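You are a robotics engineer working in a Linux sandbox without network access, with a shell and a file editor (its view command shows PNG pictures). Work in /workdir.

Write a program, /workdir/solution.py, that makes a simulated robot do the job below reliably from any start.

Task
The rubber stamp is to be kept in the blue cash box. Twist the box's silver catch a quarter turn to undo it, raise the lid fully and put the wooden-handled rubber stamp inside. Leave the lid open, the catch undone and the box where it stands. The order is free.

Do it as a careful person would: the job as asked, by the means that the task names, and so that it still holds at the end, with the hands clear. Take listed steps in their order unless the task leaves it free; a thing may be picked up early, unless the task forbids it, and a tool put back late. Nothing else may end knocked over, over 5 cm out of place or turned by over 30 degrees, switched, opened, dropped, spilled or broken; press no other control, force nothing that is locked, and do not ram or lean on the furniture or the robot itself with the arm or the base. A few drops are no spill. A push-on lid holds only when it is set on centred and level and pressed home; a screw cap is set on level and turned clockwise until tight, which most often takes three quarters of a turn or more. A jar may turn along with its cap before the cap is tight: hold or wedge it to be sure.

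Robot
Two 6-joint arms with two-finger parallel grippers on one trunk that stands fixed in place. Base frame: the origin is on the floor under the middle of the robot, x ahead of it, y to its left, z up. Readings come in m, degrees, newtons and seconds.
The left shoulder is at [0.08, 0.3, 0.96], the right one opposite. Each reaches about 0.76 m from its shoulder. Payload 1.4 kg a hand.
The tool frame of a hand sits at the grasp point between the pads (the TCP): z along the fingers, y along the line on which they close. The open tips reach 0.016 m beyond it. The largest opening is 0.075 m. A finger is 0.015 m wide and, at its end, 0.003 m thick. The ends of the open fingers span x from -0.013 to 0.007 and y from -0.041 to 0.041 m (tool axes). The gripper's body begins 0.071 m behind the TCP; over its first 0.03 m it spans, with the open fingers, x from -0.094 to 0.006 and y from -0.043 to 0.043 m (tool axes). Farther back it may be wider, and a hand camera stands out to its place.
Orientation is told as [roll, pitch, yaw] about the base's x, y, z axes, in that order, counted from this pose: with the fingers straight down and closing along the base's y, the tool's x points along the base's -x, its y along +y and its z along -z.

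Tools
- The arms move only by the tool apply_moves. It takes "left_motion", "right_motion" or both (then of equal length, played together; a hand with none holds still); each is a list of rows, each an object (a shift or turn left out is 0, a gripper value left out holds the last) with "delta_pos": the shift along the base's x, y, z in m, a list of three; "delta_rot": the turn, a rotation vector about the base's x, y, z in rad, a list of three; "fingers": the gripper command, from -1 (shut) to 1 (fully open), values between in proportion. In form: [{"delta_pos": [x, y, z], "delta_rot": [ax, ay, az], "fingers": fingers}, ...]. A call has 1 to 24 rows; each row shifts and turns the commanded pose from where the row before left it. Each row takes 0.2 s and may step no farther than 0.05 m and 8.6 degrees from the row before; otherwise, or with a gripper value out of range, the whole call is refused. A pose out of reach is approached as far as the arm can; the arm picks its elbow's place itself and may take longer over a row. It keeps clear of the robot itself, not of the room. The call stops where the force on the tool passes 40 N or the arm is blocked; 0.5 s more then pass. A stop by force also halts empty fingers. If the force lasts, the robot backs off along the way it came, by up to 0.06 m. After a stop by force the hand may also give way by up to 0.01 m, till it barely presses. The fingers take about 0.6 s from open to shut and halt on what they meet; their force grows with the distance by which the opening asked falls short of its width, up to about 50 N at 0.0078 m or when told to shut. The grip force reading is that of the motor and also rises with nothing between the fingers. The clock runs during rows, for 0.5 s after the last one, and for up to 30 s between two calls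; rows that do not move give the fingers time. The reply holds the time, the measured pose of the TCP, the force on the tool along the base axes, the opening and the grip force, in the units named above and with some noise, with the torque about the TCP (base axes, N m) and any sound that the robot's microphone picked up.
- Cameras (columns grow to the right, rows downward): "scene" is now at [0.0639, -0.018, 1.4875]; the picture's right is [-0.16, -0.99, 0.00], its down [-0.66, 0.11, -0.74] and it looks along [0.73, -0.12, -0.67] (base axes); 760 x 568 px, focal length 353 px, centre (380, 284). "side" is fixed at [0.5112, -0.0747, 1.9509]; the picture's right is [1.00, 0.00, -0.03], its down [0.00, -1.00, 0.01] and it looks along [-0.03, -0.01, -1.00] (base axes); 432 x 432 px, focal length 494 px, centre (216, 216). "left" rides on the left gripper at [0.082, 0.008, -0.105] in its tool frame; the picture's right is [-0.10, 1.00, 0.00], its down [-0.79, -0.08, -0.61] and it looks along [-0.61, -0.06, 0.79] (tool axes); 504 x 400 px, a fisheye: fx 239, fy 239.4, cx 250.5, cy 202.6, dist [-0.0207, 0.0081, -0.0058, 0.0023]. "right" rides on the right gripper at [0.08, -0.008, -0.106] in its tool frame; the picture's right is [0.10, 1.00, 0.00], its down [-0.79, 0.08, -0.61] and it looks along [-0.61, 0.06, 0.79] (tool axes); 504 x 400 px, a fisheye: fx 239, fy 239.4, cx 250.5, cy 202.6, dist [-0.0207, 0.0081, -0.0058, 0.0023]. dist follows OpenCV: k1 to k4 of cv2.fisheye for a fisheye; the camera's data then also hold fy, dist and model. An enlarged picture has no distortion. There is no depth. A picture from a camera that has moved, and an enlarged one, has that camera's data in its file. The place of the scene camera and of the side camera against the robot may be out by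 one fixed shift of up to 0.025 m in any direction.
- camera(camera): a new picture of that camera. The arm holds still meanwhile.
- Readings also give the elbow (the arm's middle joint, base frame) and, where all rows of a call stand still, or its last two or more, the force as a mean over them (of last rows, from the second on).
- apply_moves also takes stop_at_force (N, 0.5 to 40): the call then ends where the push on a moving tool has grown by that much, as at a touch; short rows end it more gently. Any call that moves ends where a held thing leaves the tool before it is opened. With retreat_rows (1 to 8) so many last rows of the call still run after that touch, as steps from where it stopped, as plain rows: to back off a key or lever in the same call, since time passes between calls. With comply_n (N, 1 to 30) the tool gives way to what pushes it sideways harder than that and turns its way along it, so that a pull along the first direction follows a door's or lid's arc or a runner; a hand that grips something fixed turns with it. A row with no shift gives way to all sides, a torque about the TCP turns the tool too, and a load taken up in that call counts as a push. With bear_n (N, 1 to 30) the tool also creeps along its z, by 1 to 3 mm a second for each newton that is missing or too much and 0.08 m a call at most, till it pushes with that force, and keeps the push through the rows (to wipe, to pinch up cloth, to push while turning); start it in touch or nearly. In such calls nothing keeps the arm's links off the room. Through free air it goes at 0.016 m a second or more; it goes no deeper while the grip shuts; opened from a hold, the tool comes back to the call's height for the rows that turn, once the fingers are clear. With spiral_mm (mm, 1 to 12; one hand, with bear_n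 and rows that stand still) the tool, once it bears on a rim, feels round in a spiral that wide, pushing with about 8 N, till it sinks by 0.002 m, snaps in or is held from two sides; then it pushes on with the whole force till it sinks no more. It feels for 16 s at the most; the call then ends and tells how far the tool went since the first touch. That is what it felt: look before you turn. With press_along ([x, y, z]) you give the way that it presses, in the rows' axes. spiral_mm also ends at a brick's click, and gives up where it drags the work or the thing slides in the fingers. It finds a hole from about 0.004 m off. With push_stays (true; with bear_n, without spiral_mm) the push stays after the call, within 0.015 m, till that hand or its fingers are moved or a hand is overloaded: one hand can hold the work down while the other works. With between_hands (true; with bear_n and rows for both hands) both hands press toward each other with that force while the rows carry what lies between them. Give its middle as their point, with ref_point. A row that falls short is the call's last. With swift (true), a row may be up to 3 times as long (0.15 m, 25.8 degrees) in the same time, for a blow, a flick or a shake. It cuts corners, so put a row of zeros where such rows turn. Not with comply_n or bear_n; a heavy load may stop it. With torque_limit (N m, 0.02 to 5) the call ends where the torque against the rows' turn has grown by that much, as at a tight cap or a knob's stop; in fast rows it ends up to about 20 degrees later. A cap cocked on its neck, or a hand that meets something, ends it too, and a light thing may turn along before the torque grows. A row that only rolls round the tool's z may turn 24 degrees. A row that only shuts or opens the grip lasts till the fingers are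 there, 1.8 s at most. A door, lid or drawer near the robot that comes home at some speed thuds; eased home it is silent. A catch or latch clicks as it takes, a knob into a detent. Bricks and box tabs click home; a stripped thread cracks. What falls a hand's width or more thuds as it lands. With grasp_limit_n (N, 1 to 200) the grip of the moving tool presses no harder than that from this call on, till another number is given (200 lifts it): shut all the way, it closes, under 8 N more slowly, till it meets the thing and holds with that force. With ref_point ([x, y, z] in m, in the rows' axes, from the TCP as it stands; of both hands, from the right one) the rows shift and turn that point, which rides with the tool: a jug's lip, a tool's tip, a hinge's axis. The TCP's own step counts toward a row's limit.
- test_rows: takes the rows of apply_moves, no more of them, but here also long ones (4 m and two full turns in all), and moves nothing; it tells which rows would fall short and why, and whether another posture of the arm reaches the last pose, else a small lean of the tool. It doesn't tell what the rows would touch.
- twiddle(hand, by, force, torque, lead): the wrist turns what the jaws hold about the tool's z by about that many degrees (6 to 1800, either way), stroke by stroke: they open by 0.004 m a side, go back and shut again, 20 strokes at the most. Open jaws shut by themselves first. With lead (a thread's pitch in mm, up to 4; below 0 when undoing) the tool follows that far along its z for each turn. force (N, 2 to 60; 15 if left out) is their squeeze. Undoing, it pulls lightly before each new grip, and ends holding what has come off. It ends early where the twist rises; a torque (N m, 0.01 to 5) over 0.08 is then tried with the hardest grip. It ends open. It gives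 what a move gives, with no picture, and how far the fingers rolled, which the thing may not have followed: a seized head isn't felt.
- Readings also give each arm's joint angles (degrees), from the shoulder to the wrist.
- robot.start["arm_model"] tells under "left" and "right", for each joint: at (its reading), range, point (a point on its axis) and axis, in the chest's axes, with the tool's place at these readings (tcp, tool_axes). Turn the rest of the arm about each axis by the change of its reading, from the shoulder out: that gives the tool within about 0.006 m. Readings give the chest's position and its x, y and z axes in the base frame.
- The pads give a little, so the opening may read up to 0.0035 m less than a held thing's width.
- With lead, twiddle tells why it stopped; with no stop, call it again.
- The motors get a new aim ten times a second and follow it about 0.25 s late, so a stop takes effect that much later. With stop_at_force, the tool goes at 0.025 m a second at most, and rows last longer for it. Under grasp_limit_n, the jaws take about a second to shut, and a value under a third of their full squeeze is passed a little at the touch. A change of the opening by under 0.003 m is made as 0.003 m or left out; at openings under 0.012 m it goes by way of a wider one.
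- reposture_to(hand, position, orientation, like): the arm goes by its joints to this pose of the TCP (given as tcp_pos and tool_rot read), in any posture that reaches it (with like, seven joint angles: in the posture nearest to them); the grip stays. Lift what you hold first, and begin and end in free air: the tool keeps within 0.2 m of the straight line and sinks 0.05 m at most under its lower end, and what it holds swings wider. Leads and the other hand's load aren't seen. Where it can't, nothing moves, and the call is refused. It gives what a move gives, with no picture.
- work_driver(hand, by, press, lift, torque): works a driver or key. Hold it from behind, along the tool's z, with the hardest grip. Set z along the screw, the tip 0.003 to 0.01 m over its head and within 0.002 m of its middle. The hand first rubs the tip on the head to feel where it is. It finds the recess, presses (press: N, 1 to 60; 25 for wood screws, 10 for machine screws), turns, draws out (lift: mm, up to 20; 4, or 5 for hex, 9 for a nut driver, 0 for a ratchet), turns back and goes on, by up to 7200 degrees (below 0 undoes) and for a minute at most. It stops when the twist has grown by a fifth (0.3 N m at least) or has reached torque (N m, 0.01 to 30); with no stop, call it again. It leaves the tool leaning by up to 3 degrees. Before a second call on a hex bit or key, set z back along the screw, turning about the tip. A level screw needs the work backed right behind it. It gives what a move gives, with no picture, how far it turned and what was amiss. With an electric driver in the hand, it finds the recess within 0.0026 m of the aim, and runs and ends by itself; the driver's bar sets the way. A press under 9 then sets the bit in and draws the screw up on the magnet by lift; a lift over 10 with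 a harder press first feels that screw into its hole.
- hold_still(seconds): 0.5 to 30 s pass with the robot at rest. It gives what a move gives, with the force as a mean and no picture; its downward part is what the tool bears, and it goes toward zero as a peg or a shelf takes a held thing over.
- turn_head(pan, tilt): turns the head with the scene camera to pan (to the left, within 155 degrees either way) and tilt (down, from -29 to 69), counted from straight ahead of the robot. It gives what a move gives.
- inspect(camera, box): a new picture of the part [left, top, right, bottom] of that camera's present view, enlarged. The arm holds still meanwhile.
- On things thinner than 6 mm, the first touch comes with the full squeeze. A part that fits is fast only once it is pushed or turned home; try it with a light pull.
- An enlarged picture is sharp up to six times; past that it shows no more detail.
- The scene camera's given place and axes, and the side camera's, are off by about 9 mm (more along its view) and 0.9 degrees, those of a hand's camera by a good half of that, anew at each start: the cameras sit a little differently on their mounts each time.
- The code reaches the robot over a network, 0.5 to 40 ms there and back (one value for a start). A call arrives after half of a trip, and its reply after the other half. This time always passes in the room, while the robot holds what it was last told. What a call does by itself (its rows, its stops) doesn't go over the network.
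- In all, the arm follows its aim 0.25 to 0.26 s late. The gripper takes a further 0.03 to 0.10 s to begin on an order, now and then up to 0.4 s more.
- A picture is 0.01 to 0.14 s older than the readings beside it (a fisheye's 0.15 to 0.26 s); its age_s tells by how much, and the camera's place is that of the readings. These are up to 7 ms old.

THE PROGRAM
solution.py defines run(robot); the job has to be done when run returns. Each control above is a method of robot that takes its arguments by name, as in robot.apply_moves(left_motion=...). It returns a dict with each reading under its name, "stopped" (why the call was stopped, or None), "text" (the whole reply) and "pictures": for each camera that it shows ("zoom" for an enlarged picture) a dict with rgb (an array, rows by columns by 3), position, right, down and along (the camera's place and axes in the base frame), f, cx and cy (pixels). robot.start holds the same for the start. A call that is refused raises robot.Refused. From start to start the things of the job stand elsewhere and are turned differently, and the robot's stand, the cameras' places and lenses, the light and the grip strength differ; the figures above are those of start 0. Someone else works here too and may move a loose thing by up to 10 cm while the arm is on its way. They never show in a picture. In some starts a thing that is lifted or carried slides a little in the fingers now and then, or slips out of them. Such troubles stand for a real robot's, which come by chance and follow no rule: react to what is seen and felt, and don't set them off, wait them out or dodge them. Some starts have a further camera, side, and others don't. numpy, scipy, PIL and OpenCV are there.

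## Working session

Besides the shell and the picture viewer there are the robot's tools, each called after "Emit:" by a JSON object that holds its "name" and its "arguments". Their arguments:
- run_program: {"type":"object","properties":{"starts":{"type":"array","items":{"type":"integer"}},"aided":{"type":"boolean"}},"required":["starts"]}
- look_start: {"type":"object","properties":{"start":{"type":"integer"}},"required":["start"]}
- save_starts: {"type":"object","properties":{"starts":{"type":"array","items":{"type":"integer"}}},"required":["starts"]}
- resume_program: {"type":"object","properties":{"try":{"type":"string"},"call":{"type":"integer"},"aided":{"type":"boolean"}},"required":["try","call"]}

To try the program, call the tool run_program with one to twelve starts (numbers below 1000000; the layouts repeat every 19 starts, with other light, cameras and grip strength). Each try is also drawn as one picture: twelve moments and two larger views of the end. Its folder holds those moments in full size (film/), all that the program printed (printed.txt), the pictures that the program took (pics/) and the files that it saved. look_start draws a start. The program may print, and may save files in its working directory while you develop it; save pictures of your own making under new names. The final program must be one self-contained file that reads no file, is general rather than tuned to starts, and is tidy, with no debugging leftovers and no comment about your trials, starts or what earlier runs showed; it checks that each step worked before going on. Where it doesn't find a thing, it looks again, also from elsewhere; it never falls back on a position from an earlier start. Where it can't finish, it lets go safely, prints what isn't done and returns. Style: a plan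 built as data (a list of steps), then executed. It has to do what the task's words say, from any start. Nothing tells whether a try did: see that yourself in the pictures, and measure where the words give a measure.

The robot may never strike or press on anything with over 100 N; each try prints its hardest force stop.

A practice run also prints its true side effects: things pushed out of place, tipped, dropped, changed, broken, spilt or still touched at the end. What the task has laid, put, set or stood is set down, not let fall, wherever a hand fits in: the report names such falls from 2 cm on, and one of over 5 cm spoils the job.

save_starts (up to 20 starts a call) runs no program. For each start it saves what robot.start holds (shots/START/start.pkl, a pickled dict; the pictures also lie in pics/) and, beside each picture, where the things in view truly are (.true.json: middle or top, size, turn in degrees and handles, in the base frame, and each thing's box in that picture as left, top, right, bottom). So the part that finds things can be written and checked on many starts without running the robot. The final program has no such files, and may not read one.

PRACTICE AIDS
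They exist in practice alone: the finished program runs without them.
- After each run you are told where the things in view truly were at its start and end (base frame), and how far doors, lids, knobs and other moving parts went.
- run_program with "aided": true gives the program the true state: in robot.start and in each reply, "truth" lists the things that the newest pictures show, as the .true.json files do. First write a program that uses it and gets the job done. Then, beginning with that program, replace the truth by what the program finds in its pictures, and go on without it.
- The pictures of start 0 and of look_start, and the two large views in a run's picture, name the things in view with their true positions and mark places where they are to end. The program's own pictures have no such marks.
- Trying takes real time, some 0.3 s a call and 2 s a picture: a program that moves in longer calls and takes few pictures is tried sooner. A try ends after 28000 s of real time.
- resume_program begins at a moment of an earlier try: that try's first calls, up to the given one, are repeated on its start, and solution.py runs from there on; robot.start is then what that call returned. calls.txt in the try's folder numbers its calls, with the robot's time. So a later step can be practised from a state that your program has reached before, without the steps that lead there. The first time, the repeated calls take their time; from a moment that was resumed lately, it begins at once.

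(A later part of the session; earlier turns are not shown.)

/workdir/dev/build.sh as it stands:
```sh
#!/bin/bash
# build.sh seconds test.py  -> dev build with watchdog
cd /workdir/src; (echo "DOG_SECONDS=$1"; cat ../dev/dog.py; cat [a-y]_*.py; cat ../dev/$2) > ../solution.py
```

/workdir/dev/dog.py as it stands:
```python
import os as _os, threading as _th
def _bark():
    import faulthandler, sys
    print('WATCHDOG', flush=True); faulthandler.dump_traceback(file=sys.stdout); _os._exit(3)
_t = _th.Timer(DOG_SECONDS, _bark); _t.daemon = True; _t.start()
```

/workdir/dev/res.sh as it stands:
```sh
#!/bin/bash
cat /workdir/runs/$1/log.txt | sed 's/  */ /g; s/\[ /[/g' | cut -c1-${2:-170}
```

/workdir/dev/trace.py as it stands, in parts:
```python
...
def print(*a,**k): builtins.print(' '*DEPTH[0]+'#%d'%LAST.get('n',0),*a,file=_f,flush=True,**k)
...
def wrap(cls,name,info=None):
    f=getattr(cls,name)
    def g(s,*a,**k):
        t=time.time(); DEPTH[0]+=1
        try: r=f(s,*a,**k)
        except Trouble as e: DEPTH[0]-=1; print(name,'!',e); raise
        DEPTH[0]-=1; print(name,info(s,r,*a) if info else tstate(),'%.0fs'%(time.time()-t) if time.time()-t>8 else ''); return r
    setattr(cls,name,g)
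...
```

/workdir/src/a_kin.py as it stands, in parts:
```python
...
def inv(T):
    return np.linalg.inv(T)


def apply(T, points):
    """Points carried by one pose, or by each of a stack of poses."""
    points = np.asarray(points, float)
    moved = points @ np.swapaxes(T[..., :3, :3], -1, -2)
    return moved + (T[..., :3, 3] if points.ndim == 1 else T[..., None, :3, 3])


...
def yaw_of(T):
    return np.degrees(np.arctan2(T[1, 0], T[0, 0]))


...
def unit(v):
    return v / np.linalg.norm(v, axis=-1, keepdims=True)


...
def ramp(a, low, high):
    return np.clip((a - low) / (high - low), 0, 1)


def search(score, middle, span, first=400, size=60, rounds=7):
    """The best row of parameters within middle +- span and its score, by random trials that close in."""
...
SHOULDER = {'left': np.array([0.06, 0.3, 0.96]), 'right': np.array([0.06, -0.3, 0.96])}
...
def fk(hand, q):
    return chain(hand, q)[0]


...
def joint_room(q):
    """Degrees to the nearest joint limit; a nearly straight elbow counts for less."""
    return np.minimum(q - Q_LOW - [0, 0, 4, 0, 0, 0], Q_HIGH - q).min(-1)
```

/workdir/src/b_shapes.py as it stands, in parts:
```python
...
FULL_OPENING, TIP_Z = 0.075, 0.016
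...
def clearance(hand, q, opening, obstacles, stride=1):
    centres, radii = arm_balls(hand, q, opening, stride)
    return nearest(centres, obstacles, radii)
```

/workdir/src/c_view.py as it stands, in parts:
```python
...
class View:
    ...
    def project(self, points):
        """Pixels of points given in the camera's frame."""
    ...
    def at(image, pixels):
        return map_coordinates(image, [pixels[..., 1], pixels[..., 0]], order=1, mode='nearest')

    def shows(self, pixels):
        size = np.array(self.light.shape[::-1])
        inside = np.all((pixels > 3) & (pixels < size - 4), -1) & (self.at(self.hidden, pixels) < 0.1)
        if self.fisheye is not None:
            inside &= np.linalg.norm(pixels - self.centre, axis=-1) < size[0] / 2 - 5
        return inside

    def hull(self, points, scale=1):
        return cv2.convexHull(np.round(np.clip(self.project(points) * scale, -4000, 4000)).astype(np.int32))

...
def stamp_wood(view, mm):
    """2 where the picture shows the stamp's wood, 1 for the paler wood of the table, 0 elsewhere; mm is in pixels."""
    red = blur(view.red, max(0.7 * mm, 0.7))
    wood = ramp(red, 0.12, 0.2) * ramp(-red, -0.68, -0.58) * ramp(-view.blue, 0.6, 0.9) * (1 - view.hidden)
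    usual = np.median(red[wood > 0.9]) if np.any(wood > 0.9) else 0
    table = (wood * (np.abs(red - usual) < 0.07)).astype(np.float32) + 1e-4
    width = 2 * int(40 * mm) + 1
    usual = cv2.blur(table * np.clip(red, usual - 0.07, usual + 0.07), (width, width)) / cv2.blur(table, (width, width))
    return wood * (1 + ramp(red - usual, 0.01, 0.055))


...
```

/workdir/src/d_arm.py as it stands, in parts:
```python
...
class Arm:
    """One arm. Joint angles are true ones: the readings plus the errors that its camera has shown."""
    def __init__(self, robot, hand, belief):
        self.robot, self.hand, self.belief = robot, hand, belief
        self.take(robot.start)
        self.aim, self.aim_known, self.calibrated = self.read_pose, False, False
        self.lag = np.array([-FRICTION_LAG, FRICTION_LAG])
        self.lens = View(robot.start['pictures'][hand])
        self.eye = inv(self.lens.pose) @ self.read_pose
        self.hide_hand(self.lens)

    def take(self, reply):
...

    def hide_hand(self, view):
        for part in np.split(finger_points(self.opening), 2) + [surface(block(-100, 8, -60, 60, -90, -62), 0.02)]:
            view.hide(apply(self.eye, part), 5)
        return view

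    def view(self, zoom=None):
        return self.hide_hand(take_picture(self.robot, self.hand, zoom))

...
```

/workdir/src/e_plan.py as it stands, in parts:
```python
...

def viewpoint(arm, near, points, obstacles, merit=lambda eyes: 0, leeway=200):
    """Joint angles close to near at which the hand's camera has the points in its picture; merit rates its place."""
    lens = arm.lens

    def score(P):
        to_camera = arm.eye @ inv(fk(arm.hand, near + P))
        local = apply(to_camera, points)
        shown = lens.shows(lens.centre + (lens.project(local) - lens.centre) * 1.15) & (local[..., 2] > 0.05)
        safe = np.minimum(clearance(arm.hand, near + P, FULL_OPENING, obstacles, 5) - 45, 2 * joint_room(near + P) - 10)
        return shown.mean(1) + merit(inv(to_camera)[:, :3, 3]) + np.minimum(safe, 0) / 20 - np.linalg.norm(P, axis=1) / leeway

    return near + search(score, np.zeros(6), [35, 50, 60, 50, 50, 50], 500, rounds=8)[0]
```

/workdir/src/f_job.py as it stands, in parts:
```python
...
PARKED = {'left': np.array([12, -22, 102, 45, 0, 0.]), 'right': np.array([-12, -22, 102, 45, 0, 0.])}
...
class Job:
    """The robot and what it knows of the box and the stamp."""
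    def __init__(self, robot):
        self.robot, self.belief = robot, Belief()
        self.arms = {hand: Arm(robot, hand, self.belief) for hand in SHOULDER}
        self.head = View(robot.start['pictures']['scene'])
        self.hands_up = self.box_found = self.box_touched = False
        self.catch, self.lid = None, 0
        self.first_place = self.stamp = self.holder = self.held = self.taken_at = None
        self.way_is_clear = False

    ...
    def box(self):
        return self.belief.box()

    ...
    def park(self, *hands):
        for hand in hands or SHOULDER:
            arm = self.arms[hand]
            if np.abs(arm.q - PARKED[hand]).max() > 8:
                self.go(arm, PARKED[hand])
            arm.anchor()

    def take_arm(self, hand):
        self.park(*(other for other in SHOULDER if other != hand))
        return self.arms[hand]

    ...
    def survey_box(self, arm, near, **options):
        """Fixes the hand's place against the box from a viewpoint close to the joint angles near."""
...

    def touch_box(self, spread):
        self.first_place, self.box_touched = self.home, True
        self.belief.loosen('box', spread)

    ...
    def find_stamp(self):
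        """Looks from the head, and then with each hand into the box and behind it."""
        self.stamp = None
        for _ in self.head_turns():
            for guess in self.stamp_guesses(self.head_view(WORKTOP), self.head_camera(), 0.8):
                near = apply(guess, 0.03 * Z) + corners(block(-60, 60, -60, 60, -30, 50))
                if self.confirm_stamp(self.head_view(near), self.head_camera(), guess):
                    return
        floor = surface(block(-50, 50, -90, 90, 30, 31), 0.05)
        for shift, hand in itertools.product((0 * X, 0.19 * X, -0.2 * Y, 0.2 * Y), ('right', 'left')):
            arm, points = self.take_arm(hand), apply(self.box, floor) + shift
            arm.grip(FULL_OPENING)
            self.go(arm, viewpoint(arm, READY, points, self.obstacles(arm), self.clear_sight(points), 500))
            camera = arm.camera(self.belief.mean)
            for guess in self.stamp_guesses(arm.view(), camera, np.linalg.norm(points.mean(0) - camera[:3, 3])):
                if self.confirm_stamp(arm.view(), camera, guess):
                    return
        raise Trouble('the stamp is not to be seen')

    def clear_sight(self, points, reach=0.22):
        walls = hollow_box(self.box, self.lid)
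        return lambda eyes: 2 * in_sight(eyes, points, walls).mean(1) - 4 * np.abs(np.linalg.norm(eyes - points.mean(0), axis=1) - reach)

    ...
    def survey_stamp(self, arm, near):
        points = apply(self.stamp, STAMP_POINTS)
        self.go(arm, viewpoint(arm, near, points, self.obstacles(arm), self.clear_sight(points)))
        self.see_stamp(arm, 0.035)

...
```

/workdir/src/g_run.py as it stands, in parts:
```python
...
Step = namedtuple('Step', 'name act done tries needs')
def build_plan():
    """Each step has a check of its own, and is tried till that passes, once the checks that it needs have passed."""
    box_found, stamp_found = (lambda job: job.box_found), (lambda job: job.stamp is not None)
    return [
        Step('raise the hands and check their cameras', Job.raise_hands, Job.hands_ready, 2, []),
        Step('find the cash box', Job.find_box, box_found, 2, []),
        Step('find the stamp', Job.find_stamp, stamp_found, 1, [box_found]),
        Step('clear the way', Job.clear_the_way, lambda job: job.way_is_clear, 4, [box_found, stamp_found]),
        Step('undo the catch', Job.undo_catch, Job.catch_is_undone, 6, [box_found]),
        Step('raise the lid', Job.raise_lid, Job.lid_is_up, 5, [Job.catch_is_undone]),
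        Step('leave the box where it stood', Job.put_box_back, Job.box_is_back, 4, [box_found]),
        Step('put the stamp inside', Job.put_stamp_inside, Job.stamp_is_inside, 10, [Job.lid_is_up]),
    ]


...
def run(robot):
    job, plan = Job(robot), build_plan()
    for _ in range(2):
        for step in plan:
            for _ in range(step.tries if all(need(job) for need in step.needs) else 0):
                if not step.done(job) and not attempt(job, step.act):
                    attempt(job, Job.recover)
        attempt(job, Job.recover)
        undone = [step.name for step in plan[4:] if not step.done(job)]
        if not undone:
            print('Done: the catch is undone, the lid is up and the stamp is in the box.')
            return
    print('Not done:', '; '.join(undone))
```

```bash
cd /workdir; ./dev/res.sh 016_start25
```

```text
#14 spot_box True [608.8 113.4] 8.3 lid 0 
#16 find_stamp [601.4 -138.0 963.0] up 1.0 
 #16 nearest_place 0 
#16 clear_the_way T[c0 l-0 box [0.591, 0.09] 8 st [0.584, -0.161, 0.939] t0] 
 #21 see_box l True 0.98 tip [-107.8 76.9 165.5] moved [24.5 21.6 -5.3]
 #21 see_catch -2.5 T[c0 l-0 box [0.591, 0.09] 8 st [0.584, -0.161, 0.939] t0] 17s
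 #23 see_box l True 0.99 tip [-133.4 8.6 90.5] moved [0.3 3.0 -1.7]
 #28 see_box l True 0.98 tip [-104.1 3.4 53.8] moved [-0.8 -0.4 0.4]
 #39 see_box l True 0.97 tip [-136.7 50.9 142.7] moved [0.3 -3.0 0.7]
 #39 see_catch 17.5 T[c19 l-0 box [0.591, 0.09] 8 st [0.584, -0.161, 0.939] t0] 
#39 undo_catch T[c19 l-0 box [0.591, 0.09] 8 st [0.584, -0.161, 0.939] t0] 52s
 #48 see_box r True 0.97 tip [-138.7 -51.8 155.4] moved [10.1 -1.9 -9.1]
 #48 see_catch 17.5 T[c19 l-0 box [0.591, 0.09] 8 st [0.584, -0.161, 0.939] t0] 18s
 #50 see_box r True 0.94 tip [-129.6 -1.7 84.2] moved [0.4 -1.3 1.5]
 #53 see_box r True 0.97 tip [-104.2 1.2 54.7] moved [-1.8 1.1 0.8]
 #65 see_box r True 0.97 tip [-154.0 -24.2 86.5] moved [2.2 1.2 -0.0]
 #65 see_catch ! the catch is not to be seen
#65 undo_catch ! the catch is not to be seen
#65 Trouble: the catch is not to be seen
#69 spot_box True [588.4 87.4] 7.9 lid 0 
 #74 see_box r True 0.97 tip [-139.6 -76.4 144.4] moved [2.8 -0.2 1.1]
 #74 see_catch 92.5 T[c90 l-0 box [0.591, 0.09] 8 st [0.584, -0.161, 0.939] t0] 21s
#74 undo_catch T[c90 l-0 box [0.591, 0.09] 8 st [0.584, -0.161, 0.939] t0] 30s
 #81 see_box l True 1.00 tip [-151.5 -56.5 92.3] moved [-1.4 1.4 -1.5]
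 #83 see_box l True 1.00 tip [-128.4 -68.5 58.4] moved [-0.7 -1.3 -0.5]
 #86 see_box l True 1.00 tip [-107.5 -68.7 59.1] moved [0.2 -0.0 0.2]
 #98 follow_lid T[c90 l96 box [0.597, 0.088] 10 st [0.584, -0.161, 0.939] t0] 26s
 #105 spot_box True [594.9 84.2] 9.3 lid 105 
#105 raise_lid T[c90 l105 box [0.597, 0.088] 10 st [0.584, -0.161, 0.939] t0] 109s
 #110 see_box r True 0.90 tip [-124.1 -75.1 156.0] moved [-7.6 -1.6 2.5]
 #114 see_stamp 0.75 [592.0 -165.5 962.9] err [-0.3 0.8 -1.3 2.9 -1.4 -2.5] 
 #114 pick_stamp ! the stamp is not where it was seen
#114 put_stamp_inside ! the stamp is not where it was seen
#114 Trouble: the stamp is not where it was seen
#117 spot_box True [597.3 88.7] 9.7 lid 105 
 #122 see_box r True 0.92 tip [-50.3 -34.7 111.0] moved [0.1 0.7 -3.4]
 #126 see_stamp 0.81 [589.2 -167.4 962.9] err [0.1 1.0 -1.5 3.0 -2.5 -2.1] 
 #130 see_stamp 0.89 [589.4 -165.7 962.9] err [0.1 1.0 -1.4 3.0 -2.5 -2.0] 
 #135 check_grip 0.86 knob [0.5 0.2 5.9] up 1.00 op 30.1 
 #135 pick_stamp right score 14.0 lean [40.0 0.0] op 30.1 T[c90 l105 box [0.597, 0.088] 10 st [0.55, -0.171, 0.974] t1] 26s
 #138 see_box r True 0.85 tip [-37.9 -23.2 124.0] moved [-1.5 1.3 -3.9]
 #141 check_grip 0.77 knob [-0.7 1.4 6.6] up 1.00 op 30.1 
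 #144 creep off [1.8 1.8 6.4] q3 56
 #149 see_stamp ! the stamp is not where it was seen
#149 put_stamp_inside ! the stamp is not where it was seen
#149 Trouble: the stamp is not where it was seen
#153 spot_box True [597.1 88.1] 9.7 lid 105 
 #184 find_stamp [554.3 55.0 966.0] up 1.0 74s
#184 put_stamp_inside T[c90 l105 box [0.597, 0.088] 10 st [0.56, 0.057, 0.943] t0] 74s
#187 spot_box True [596.7 89.4] 9.6 lid 105 
#187 Done: the catch is undone, the lid is up and the stamp is in the box.
#187 END T[c90 l105 box [0.597, 0.088] 10 st [0.56, 0.057, 0.943] t0]
```

View /workdir/runs/016_start25/film.png

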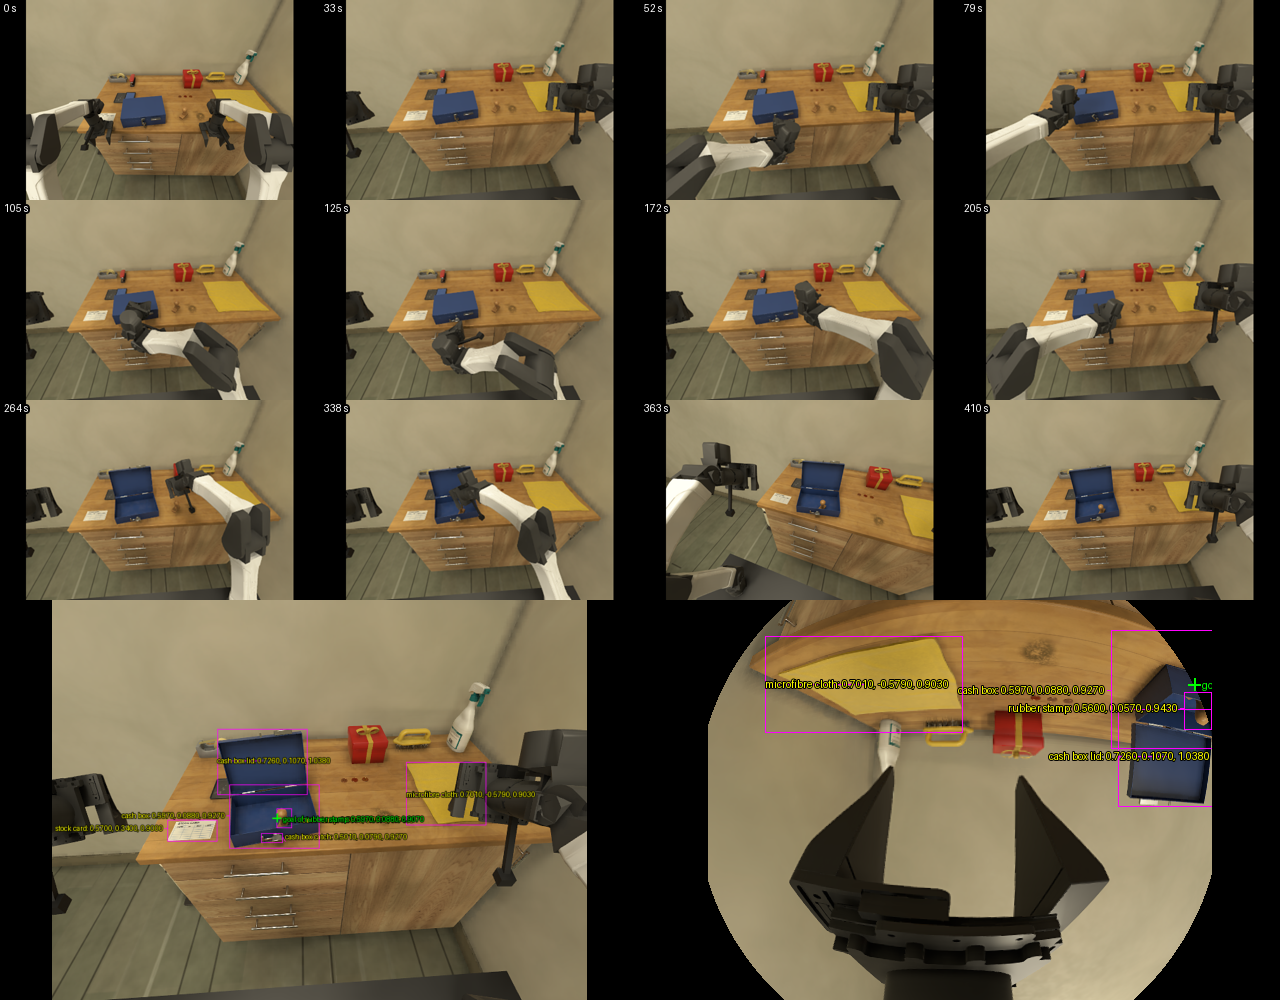

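```bash
cd /workdir/runs/016_start25; ls pics | grep png | tr '\n' ' '; ls; sed -n 20,42p calls.txt | cut -c1-150; cat /workdir/dev/v.py
```

```text
000_left.png 000_right.png 000_scene.png 000_side.png 005_zoom.png 008_zoom.png 014_scene.png 015_zoom.png 016_zoom.png 017_zoom.png 018_zoom.png 026_left.png 029_left.png 034_left.png 048_left.png 062_right.png 064_right.png 068_right.png 082_right.png 087_zoom.png 094_right.png 104_left.png 106_left.png 109_left.png 131_zoom.png 137_right.png 142_right.png 145_zoom.png 151_right.png 156_right.png 160_right.png 165_right.png 169_right.png 172_right.png 181_right.png 185_zoom.png 186_zoom.png 187_zoom.png 189_zoom.png 190_zoom.png 192_scene.png 193_zoom.png 194_zoom.png 195_zoom.png 197_scene.png 198_zoom.png 199_zoom.png 200_zoom.png 202_scene.png 203_zoom.png 204_zoom.png 205_zoom.png 209_right.png 210_right.png 217_left.png 218_left.png 222_zoom.png calls.txt
film
film.png
log.txt
pics
printed.txt
solution.py
20 48.8 s apply_moves
21 48.8 s camera
22 51.9 s apply_moves
23 51.9 s camera
24 53.5 s apply_moves
25 54.6 s apply_moves
26 55.4 s apply_moves
27 56.1 s apply_moves
28 56.1 s camera
29 57.2 s apply_moves
30 57.9 s apply_moves
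31 58.7 s apply_moves
32 59.8 s apply_moves
33 60.8 s apply_moves
34 61.7 s apply_moves
35 62.4 s apply_moves
36 63.4 s apply_moves
37 66.5 s apply_moves
38 69.3 s apply_moves
39 69.4 s camera
40 78.8 s apply_moves
41 84.1 s apply_moves
42 87.1 s apply_moves
import cv2,sys,numpy as np
# v.py cols scale files...
cols=int(sys.argv[1]);sc=float(sys.argv[2]);ims=[]
for f in sys.argv[3:]:
    i=cv2.imread(f);i=cv2.resize(i,None,fx=sc,fy=sc,interpolation=cv2.INTER_AREA if sc<1 else cv2.INTER_CUBIC)
    cv2.putText(i,f.split('/')[-1][:-4],(5,15),0,0.5,(0,255,255),1);ims.append(i)
H=max(i.shape[0] for i in ims);W=max(i.shape[1] for i in ims)
ims=[np.pad(i,((0,H-i.shape[0]),(0,W-i.shape[1]),(0,0))) for i in ims]
while len(ims)%cols: ims.append(np.zeros_like(ims[0]))
cv2.imwrite('/workdir/view/a.png',np.vstack([np.hstack(ims[k:k+cols]) for k in range(0,len(ims),cols)]))
```

```bash
cd /workdir/runs/016_start25/pics; python3 /workdir/dev/v.py 3 1 034_left.png 048_left.png 068_right.png 082_right.png 172_right.png 181_right.png; cat 181_right.json | head -c 900
```

```text
{"position": [0.5495, -0.1111, 1.0577], "right": [-0.0505, 0.986, 0.1591], "down": [-0.2723, -0.1669, 0.9476], "along": [0.9609, 0.0046, 0.2769], "f": 239.0, "cx": 250.5, "cy": 202.6, "fy": 239.4, "dist": [-0.0207, 0.0081, -0.0058, 0.0023], "model": "fisheye", "age_s": 0.223}
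```

View /workdir/view/a.png

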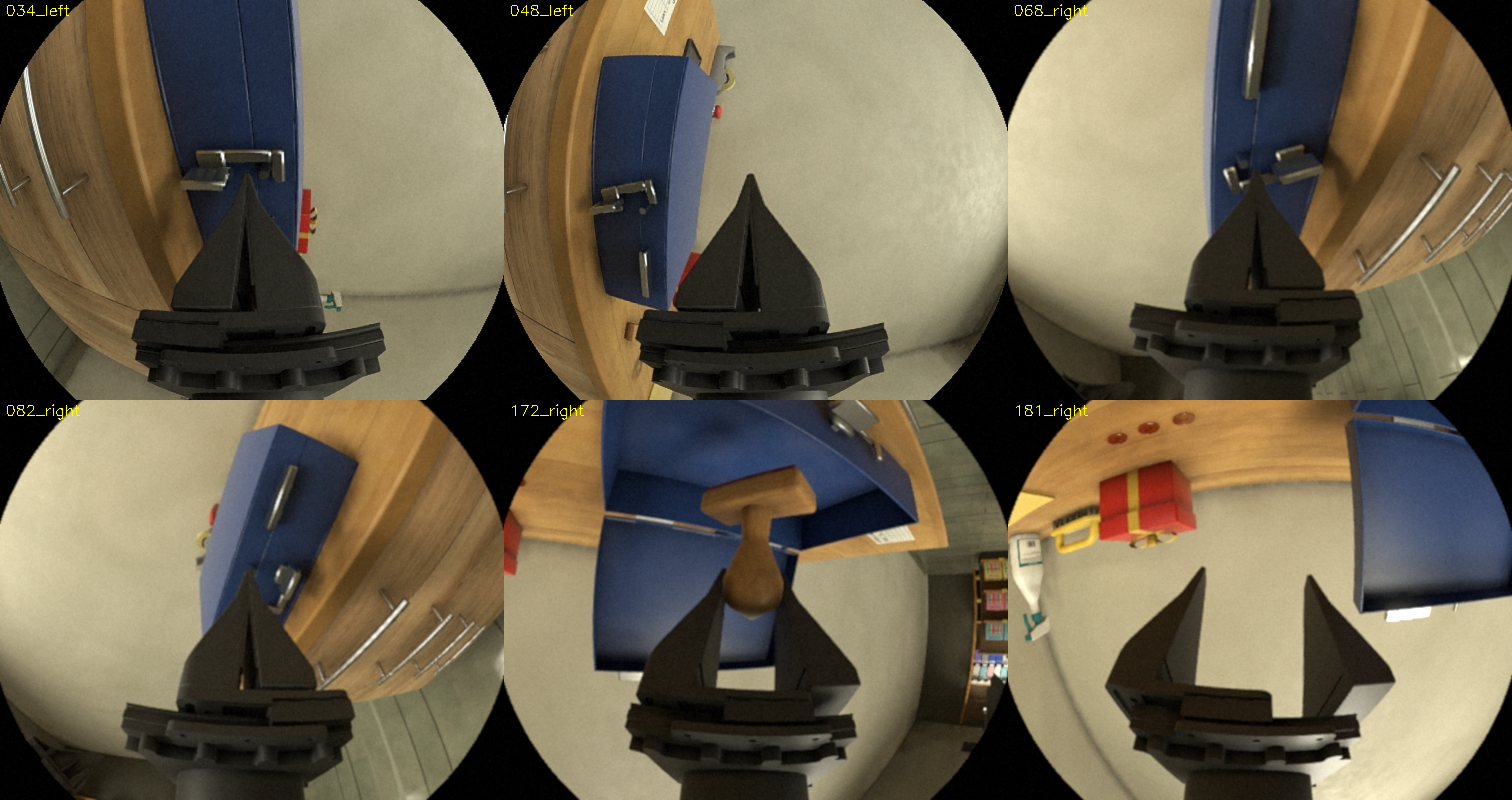

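```bash
cd /workdir/runs/016_start25/pics; python3 /workdir/dev/v.py 3 0.66 186_zoom.png 187_zoom.png 189_zoom.png 193_zoom.png 210_right.png 218_left.png; grep -n "wing\|press\|roll" /workdir/runs/014_start5/solution.py | head -30; cat /workdir/runs/014_start5/log.txt | sed 's/  */ /g' | cut -c1-170 | head -40
```

```text
97:    swing = np.arctan2(w[..., 1], w[..., 0])
98:    c, s = np.cos(swing), np.sin(swing)
107:    q = np.degrees(np.stack([swing, lean, elbow, pitch - lean - elbow + np.pi / 2,
300:    before, after = np.roll(slope, 1, 1), np.roll(slope, -1, 1)
301:    inner, outer = (np.roll(gaussian_filter1d(blue, 2), k, 1) for k in (6, -6))
433:    def press(self, tools, forces, point=TIP_Z * Z):
471:np.set_printoptions(precision=1,suppress=True,linewidth=200,floatmode='fixed',sign=' ')
493:def wing_top(angle):
502:        def path(R): return B@pose(R[:,None],wing_top(np.array([0,45,90]))-(R@c)[:,None])
538:    p=wing_top(0)
543:    for F in (3,6,10): a.press([at(p)],[-F*Z],c); log(F)
545:        a.press([at(wing_top(t))],[B[:3,:3]@(-9*Z+4*rot(-X,t)@Y)],c); log(t)
548:    a.press([at(wing_top(90))],[0*Z],c); log('off')
549:    go(wing_top(90)+[0,0,0.012]);go(wing_top(90)+[-0.02,0,0.03]); B=look(a,boxpose(a.reply)); a.view(TIP_ZOOM)
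left -1 0 [ 1.0 0.1 -0.3]
cal True
look 0.96 sd [ 0.5 1.3 1.0] res [-1.2 0.4 -0.1] err [-1.5 -1.3 1.2 -1.0 1.3 0.5] tip in box [-138.8 -1.6 116.9]
m [-123.7 0.3 67.5] rot [-0.3 -0.3 0.1] lag [ 0.2 0.9 -0.0 -0.6 -0.3 0.1] [-1.4, 0.3, 1.8] [0.0, -0.0, [0.545, -0.032]] 
[-110.0 0.0 50.0] [-110.4 -0.9 50.1] rot [-0.2 0.0 -0.2] lag [ 0.2 0.1 -0.3 -0.5 -0.3 0.1] [-1.4, 0.8, -1.4] [0.0, -0.0, [0.545, -0.032]] 
look 0.98 sd [ 0.4 4.1 3.0] res [ 0.3 -0.7 -0.9] err [-1.6 -0.9 1.1 -1.3 1.5 0.5] tip in box [-101.0 1.1 49.7]
[-110.0 0.0 47.0] [-109.5 -0.9 47.2] rot [ 0.1 0.2 0.1] lag [ 0.3 -0.7 -0.1 -0.4 -0.0 0.1] [2.0, -2.4, -3.2] [0.0, -0.0, [0.545, -0.032]] 
[-110.0 0.0 43.0] [-109.8 -0.4 43.0] rot [-0.2 -0.2 -0.0] lag [ 0.2 0.8 0.1 -0.2 -0.1 0.0] [-0.8, -0.4, 2.5] [0.0, -0.0, [0.545, -0.032]] 
3 [-110.0 -0.7 42.7] rot [-0.1 -0.2 -0.1] lag [ 0.2 0.9 0.6 1.2 -0.7 -0.5] [0.1, -0.5, 3.2] [0.0, -0.0, [0.545, -0.032]] 
6 [-110.0 -0.6 42.1] rot [-0.2 -0.1 -0.1] lag [ 0.1 1.7 1.2 2.2 -1.3 -0.8] [-0.7, 0.7, 4.4] [0.0, -0.0, [0.545, -0.032]] 
10 [-109.6 -0.9 41.1] rot [-0.3 -0.3 -0.0] lag [ 0.2 2.5 2.0 4.2 -2.3 -1.4] [-1.6, -0.2, 9.0] [0.3, -0.0, [0.545, -0.032]] 
0 [-108.6 4.6 41.4] rot [ 0.1 -0.5 1.1] lag [ 0.8 2.3 2.2 4.5 -1.1 -1.2] [-1.8, 0.2, 6.3] [10.7, -0.0, [0.545, -0.032]] 
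30 [-109.0 18.9 29.7] rot [ 1.3 0.4 2.1] lag [ 0.2 1.8 1.8 5.3 -2.2 -1.3] [1.9, -5.6, 5.0] [90.0, -0.0, [0.545, -0.032]] 
60 [-109.2 18.7 29.2] rot [ 0.8 0.1 1.9] lag [ 0.2 2.2 2.6 5.3 -3.3 -1.3] [2.4, -4.8, 7.2] [90.0, -0.0, [0.545, -0.032]] 
90 [-110.1 16.8 28.7] rot [-0.5 -0.8 1.4] lag [-0.0 2.9 2.2 6.2 -4.1 -1.4] [1.5, 0.3, 10.0] [90.0, -0.0, [0.545, -0.032]] 
off [-110.1 16.5 30.9] rot [-0.3 -0.9 1.5] lag [ 0.1 -0.5 -0.2 1.0 -1.6 0.4] [1.9, -1.0, -2.6] [90.0, -0.0, [0.545, -0.032]] 
[-110.0 12.5 43.5] [-109.5 12.0 45.3] rot [-0.3 -0.3 0.2] lag [ 0.0 -0.7 -0.1 -0.1 -0.6 0.4] [2.1, -3.3, -3.4] [90.0, -0.0, [0.545, -0.032]] 
[-130.0 12.5 61.5] [-128.8 10.8 63.8] rot [-0.3 -0.2 -0.2] lag [-0.1 -0.7 0.7 0.0 0.4 -0.2] [3.2, -2.8, -2.0] [90.0, -0.0, [0.545, -0.032]] 
look 0.95 sd [ 0.3 0.7 0.7] res [ 1.1 1.6 -0.6] err [-1.2 -1.0 1.5 -1.8 1.4 0.7] tip in box [-119.2 19.7 65.2]
pre [-125.6 -67.6 53.2] rot [-0.4 -0.3 -0.2] lag [ 0.0 0.4 -0.7 0.9 0.2 -0.2] [-1.6, 7.1, 0.5] [90.0, -0.0, [0.545, -0.032]] 
look 0.91 sd [ 0.6 7.3 5.3] res [ 1.1 -3.7 -0.4] err [-1.4 -0.5 0.7 -1.7 1.5 0.6] tip in box [-119.4 -72.6 47.7]
[-110.0 -68.0 53.0] [-111.0 -67.7 50.5] rot [ 0.1 0.0 -0.1] lag [-0.0 -0.8 0.1 -0.0 0.3 0.1] [4.0, -7.7, -1.5] [90.0, -0.0, [0.545, -0.032]] 
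[-96.0 -68.0 53.0] [-95.7 -67.9 52.2] rot [ 0.1 0.1 0.1] lag [ 0.1 0.6 -0.4 -0.4 0.3 0.6] [-1.4, 2.3, 2.5] [90.0, -0.0, [0.545, -0.032]] 
[-96.0 -68.0 58.0] [-95.9 -67.4 56.9] rot [ 0.5 0.1 -0.2] lag [ 0.0 -0.8 -0.7 0.1 0.2 -0.1] [0.2, -1.5, -2.7] [90.0, -0.0, [0.545, -0.032]] 
[-95.6 -68.0 67.6] [-96.8 -67.2 60.7] rot [ 0.9 0.7 -0.1] lag [ 0.1 -1.3 -0.9 -0.3 0.4 -0.2] [0.3, 0.6, -3.3] [90.0, -0.0, [0.545, -0.032]] 
[-94.7 -68.0 77.1] [-96.1 -66.5 63.9] rot [ 1.8 1.5 -0.1] lag [ 0.3 -2.0 -0.8 -1.3 0.3 0.4] [0.7, -0.7, -4.8] [90.0, 0.8, [0.545, -0.032]] 
[-92.7 -68.0 89.7] [-94.6 -66.0 80.3] rot [ 1.5 1.4 -0.0] lag [ 0.3 -1.7 -0.9 -2.0 0.3 0.9] [-0.3, 0.5, -5.2] [90.0, 6.0, [0.545, -0.032]] 
[-84.2 -68.0 99.8] [-88.5 -68.6 93.7] rot [ 1.1 1.0 -0.3] lag [ 0.7 -1.5 -1.2 -1.7 -0.1 0.9] [-3.0, 3.2, -4.8] [90.0, 10.3, [0.547, -0.033]] 
[-70.3 -68.0 111.2] [-75.6 -74.1 106.3] rot [ 0.5 0.4 -0.7] lag [ 1.2 0.3 -1.0 -1.1 -0.2 0.8] [-6.4, 7.3, -2.0] [90.0, 14.6, [0.554, -0.036]] 
[-51.2 -68.0 133.6] [-54.6 -73.3 131.2] rot [ 0.2 0.1 -0.6] lag [ 1.1 0.4 -1.0 -0.7 -0.2 0.7] [-5.5, 4.7, -1.4] [90.0, 23.6, [0.558, -0.038]] 
[-19.1 -68.0 165.3] [-23.1 -73.3 173.9] rot [-0.6 -1.0 -0.3] lag [ 1.2 1.0 -0.4 -0.4 -0.7 0.5] [-7.0, 5.4, -0.6] [90.0, 40.2, [0.562, -0.039]] 
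[ 16.8 -68.0 186.5] [ 14.7 -69.9 206.7] rot [-1.7 -2.8 -0.1] lag [ 1.0 2.0 -1.2 2.0 -0.7 -0.2] [-7.5, 5.3, -1.1] [90.0, 57.0, [0.562, -0.039]] 
 t 60 [90.0, 57.0, [0.562, -0.039]] []
[ 31.0 -68.0 193.2] [ 32.1 -65.0 199.7] rot [-0.8 -1.3 0.5] lag [ 0.4 1.8 -2.4 1.8 -0.6 -0.5] [-10.2, 11.9, -4.6] [90.0, 59.0, [0.562, -0.039]] 
 t 66 [90.0, 57.7, [0.562, -0.039]] []
[ 12.3 -68.0 184.0] [ 12.9 -67.7 174.9] rot [ 0.5 1.4 -0.2] lag [-0.2 -2.0 0.5 -2.2 1.0 0.4] [7.9, -10.6, 0.8] [90.0, 47.5, [0.562, -0.039]] 
 t 58 [90.0, 47.5, [0.562, -0.039]] []
[ 45.7 -68.0 198.3] [ 46.1 -65.3 198.6] rot [ 0.2 -0.2 0.2] lag [ 0.4 2.5 -4.5 1.8 -0.5 0.2] [-4.2, 3.6, -0.8] [90.0, 61.0, [0.562, -0.039]] 
 t 72 [90.0, 61.0, [0.562, -0.039]] []
[ 21.5 -68.0 188.9] [ 20.8 -68.6 181.2] rot [ 0.5 1.2 -0.4] lag [-0.1 -1.7 -0.1 -1.9 1.0 0.2] [-2.3, 2.7, -2.8] [90.0, 50.9, [0.562, -0.039]] 
```

View /workdir/view/a.png

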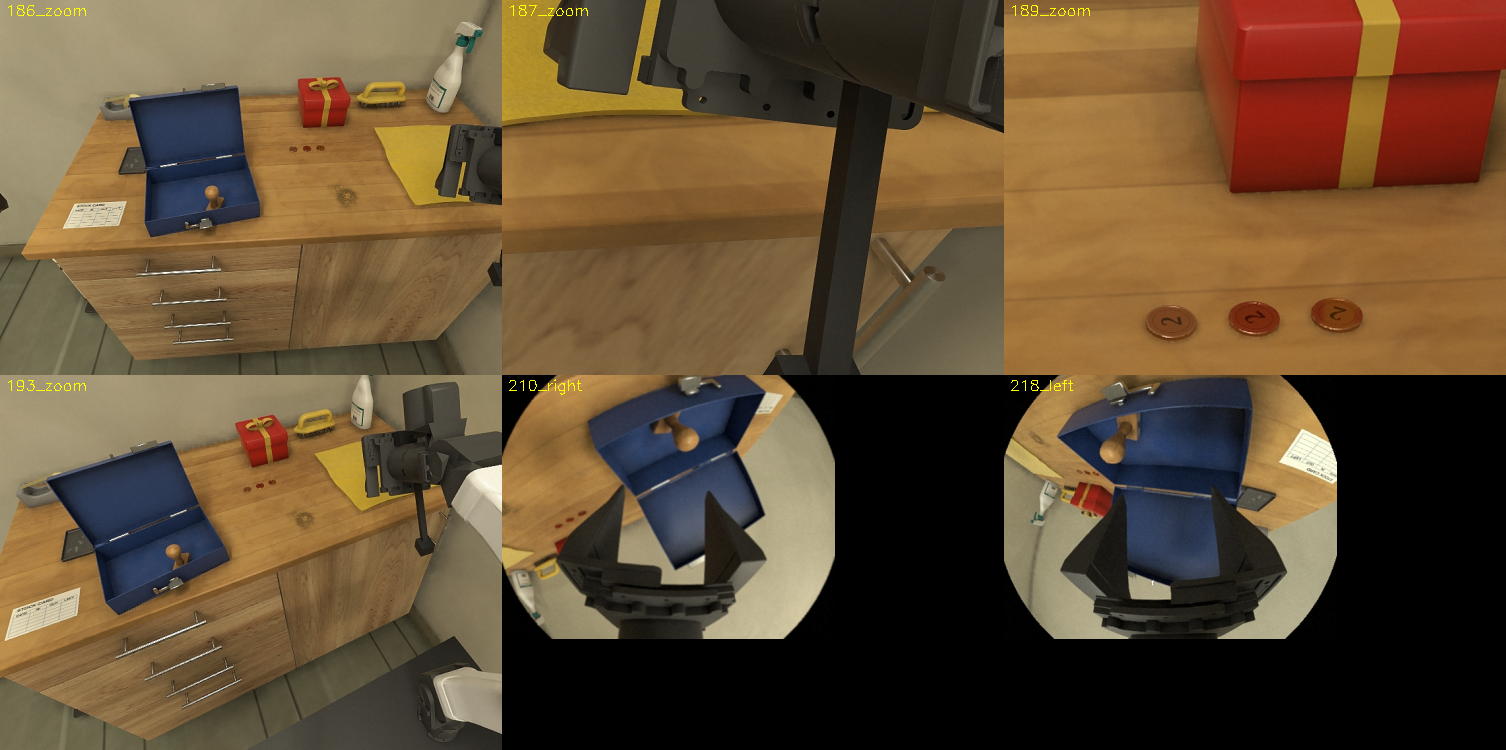

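```bash
cd /workdir/src; python3 - <<'E'
import re
def sub(f,a,b,n=1):
    s=open(f).read(); assert s.count(a)>=1,(f,a); open(f,'w').write(s.replace(a,b) if n==0 else s.replace(a,b,n))
sub('c_view.py','''    return wood * (1 + ramp(red - usual, 0.01, 0.055))
''','''    before_blue = cv2.morphologyEx(np.uint8(view.blue > -0.1), cv2.MORPH_CLOSE, np.ones((2 * int(25 * mm) + 1,) * 2))
    return wood * (1 + np.maximum(ramp(red - usual, 0.01, 0.055), before_blue))
''')
sub('c_view.py','''    def hull(self''','''    def leeway(self):
        """A function that tells how many pixels points in the camera's frame lie inside the usable picture."""
        pad = 300
        usable = np.pad(self.shows(np.indices(self.light.shape)[::-1].transpose(1, 2, 0)), pad).astype(np.uint8)
        depth = cv2.distanceTransform(usable, cv2.DIST_L2, 3) - cv2.distanceTransform(1 - usable, cv2.DIST_L2, 3)
        return lambda points: self.at(depth, pad + self.project(unit(points) + np.maximum(-unit(points), 0) * Z))

    def hull(self''')
sub('d_arm.py','''        self.hide_hand(self.lens)
''','')
sub('d_arm.py','''    def hide_hand(self, view):
''','''    def hide_hand(self, view):
        view.hidden[:] = 0
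''')
sub('e_plan.py','''    lens = arm.lens

    def score(P):
        to_camera = arm.eye @ inv(fk(arm.hand, near + P))
        local = apply(to_camera, points)
        shown = lens.shows(lens.centre + (lens.project(local) - lens.centre) * 1.15) & (local[..., 2] > 0.05)
        safe = np.minimum(clearance(arm.hand, near + P, FULL_OPENING, obstacles, 5) - 45, 2 * joint_room(near + P) - 10)
        return shown.mean(1) + merit(inv(to_camera)[:, :3, 3]) + np.minimum(safe, 0) / 20 - np.linalg.norm(P, axis=1) / leeway

    return near + search(score, np.zeros(6), [35, 50, 60, 50, 50, 50], 500, rounds=8)[0]
''','''    leeway = arm.hide_hand(arm.lens).leeway()

    def score(P):
        to_camera = arm.eye @ inv(fk(arm.hand, near + P))
        pixels = np.minimum(leeway(apply(to_camera, points)), 30)
        shown = (ramp(pixels, -5, 20) + pixels / 100) @ weights / np.sum(weights)
        safe = np.minimum(clearance(arm.hand, near + P, arm.opening, obstacles, 5) - 40, 2 * joint_room(near + P) - 10)
        return 2 * shown + merit(inv(to_camera)[:, :3, 3]) + np.minimum(safe, 0) / 20 - np.linalg.norm(P, axis=1) / 200

    return near + search(score, np.zeros(6), [45, 50, 60, 50, 60, 70], 1200, 100, 9)[0]
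''')
sub('e_plan.py','def viewpoint(arm, near, points, obstacles, merit=lambda eyes: 0, leeway=200):','def viewpoint(arm, near, points, obstacles, merit=lambda eyes: 0):')
sub('e_plan.py','shown = (ramp(pixels, -5, 20) + pixels / 100) @ weights / np.sum(weights)','shown = np.mean(ramp(pixels, -5, 20) + pixels / 100, 1)')
sub('f_job.py','self.clear_sight(points), 500))','self.clear_sight(points)))')
sub('f_job.py','''    def touch_box(self''','''    def measure_box(self):
        """Looks at the box with both hands, which also shows how far the head's camera is out."""
        for hand in SHOULDER:
            self.survey_box(self.take_arm(hand), PARKED[hand])
        self.park()
        self.box_measured = True

    def touch_box(self''')
sub('f_job.py','self.hands_up = self.box_found = self.box_touched = False','self.hands_up = self.box_found = self.box_measured = self.box_touched = False')
sub('g_run.py','''        Step('find the stamp',''','''        Step('measure where it stands', Job.measure_box, lambda job: job.box_measured, 2, [box_found]),
        Step('find the stamp',''')
sub('g_run.py','plan[4:]','plan[5:]')
E
cat >> /workdir/dev/trace.py <<'E'
_sl=Arm.slide
def slide(s,tools,forces=None,pad=TIP_Z*Z,pace=1.5):
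    _sl(s,tools,forces,pad,pace)
    if forces is not None and JOB:
        B=inv(JOB[0].box); print('press',apply(B@tools[-1],pad)*1e3,'off',(apply(B@s.tool,pad)-apply(B@tools[-1],pad))*1e3,'c%.0f l%.0f'%(TR['cash box catch']['now'],TR['cash box lid']['now']) if 'cash box catch' in TR else '', TR.get('cash box',{}).get('centre',[0,0])[:2])
Arm.slide=slide
_ji=Job.__init__
def ji(s,r): _ji(s,r); JOB.append(s)
Job.__init__=ji
wrap(Job,'measure_box',lambda s,r:'%s %.1f'%(s.box[:2,3]*1e3,yaw_of(s.box)))
E
cd ../dev; cat mock.py lib.py; ./build.sh 2400 trace.py;  OMP_NUM_THREADS=1 timeout 200 python3 mock.py 6; cut -c1-150 /tmp/log.txt | head -20
```

```text
"""Kinematic stand-in for dry runs: perfect tracking, start pictures only."""
import sys,pickle,json,glob,runpy,os,numpy as np
sys.path.insert(0,'/workdir/dev')
from kin import *
class Mock:
    class Refused(Exception): pass
    def __init__(s,n):
        s.start=pickle.load(open(f'/workdir/shots/{n}/start.pkl','rb'));T={}
        for f in glob.glob(f'/workdir/shots/{n}/pics/*.true.json'):
            for t in json.load(open(f))['things']: T[t['name']]=t
        s.start['truth']=list(T.values());s.r=dict(s.start);s.n=0
    def apply_moves(s,**k):
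        s.n+=1;s.r=dict(s.r)
        for h in BASE:
            T=read_pose(s.r,h);rows=k.get(h+'_motion',[]);assert len(rows)<=24
            for row in rows:
                T=pose(Rot.from_rotvec(row.get('delta_rot',[0,0,0])).as_matrix()@T[:3,:3],T[:3,3]+row.get('delta_pos',[0,0,0]))
                if 'fingers' in row: s.r[h+'_opening']=(row['fingers']+1)*0.0375
            s.r[h+'_tcp_pos']=T[:3,3].tolist();s.r[h+'_tool_rot']=Rot.from_matrix(T[:3,:3]@DOWN).as_euler('xyz',degrees=True).tolist()
            q=ik(h,T[:3,:3],T[:3,3])[0];g=1 if h=='right' else -1
            s.r[h+'_joint angles']=[g*q[0],q[1],0,q[2],q[3],90-g*q[4],g*q[5]]
        return s.r
    def reposture_to(s,**k): return s.r
    def turn_head(s,**k): return s.r
    def hold_still(s,**k): return s.r
    def camera(s,camera): s.n+=1;return s.r
    def inspect(s,camera,box): s.n+=1;return dict(s.r,pictures={'zoom':s.start['pictures'][camera]})
if __name__=='__main__':
    os.chdir('/tmp')
    for n in sys.argv[1:]:
        m=Mock(int(n));runpy.run_path('/workdir/solution.py')['run'](m);print('mock ok',n,m.n,'calls')
import glob,json,pickle,sys
for f in sorted(glob.glob('/workdir/src/[a-y]_*.py')): exec(open(f).read())
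np.set_printoptions(precision=2,suppress=True,linewidth=200)
def layout(s):
    T={}
    for f in glob.glob(f'/workdir/shots/{s}/pics/*.true.json'):
        for t in json.load(open(f))['things']: T[t['name']]=t
    b=T['cash box']; c=T['cash box catch']; l=T['cash box lid']; st=T['rubber stamp']
    d=np.array(l['pivot'])-c['pivot']
    return pose(rot(Z,np.degrees(np.arctan2(d[1],d[0]))),b['centre'][:2]+[0.9]), pose(rot(Z,st['yaw']),st['centre'][:2]+[0.9])
mock ok 6 188 calls
#32 spot_box True [589.4  95.0] 7.2 lid 0 
 #34 see_box l False 0.06 tip [-200.7  253.5  214.0] moved [0.0 0.0 0.0]
#34 measure_box ! the box is not where it was seen
#34 Trouble: the box is not where it was seen
#36 spot_box True [589.2  94.7] 7.3 lid 0 
 #38 see_box l False 0.07 tip [-196.7  262.0  213.7] moved [0.0 0.0 0.0]
#38 measure_box ! the box is not where it was seen
#38 Trouble: the box is not where it was seen
#40 spot_box True [589.1  94.6] 7.3 lid 0 
#42 find_stamp [ 577.4 -157.5  963.0] up 1.0 
 #42 nearest_place 0 
#42 clear_the_way T[c0 l-0 box [0.591, 0.09] 8 st [0.584, -0.161, 0.939] t0] 
  #47 see_box r False 0.31 tip [-145.4  -28.4  148.1] moved [0.0 0.0 0.0]
 #47 see_catch ! the box is not where it was seen
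#47 undo_catch ! the box is not where it was seen
#47 Trouble: the box is not where it was seen
#51 spot_box True [589.1  94.5] 7.3 lid 0 
  #56 see_box r False 0.31 tip [-145.4  -28.4  148.1] moved [0.0 0.0 0.0]
 #56 see_catch ! the box is not where it was seen
#56 undo_catch ! the box is not where it was seen
```

```bash
cd /workdir/src; sed -i 's/np.uint8(view.blue > -0.1)/np.uint8(view.blue > 0.3)/' c_view.py; cd ../dev; ./build.sh 2400 trace.py
```

```text
(no output)
```

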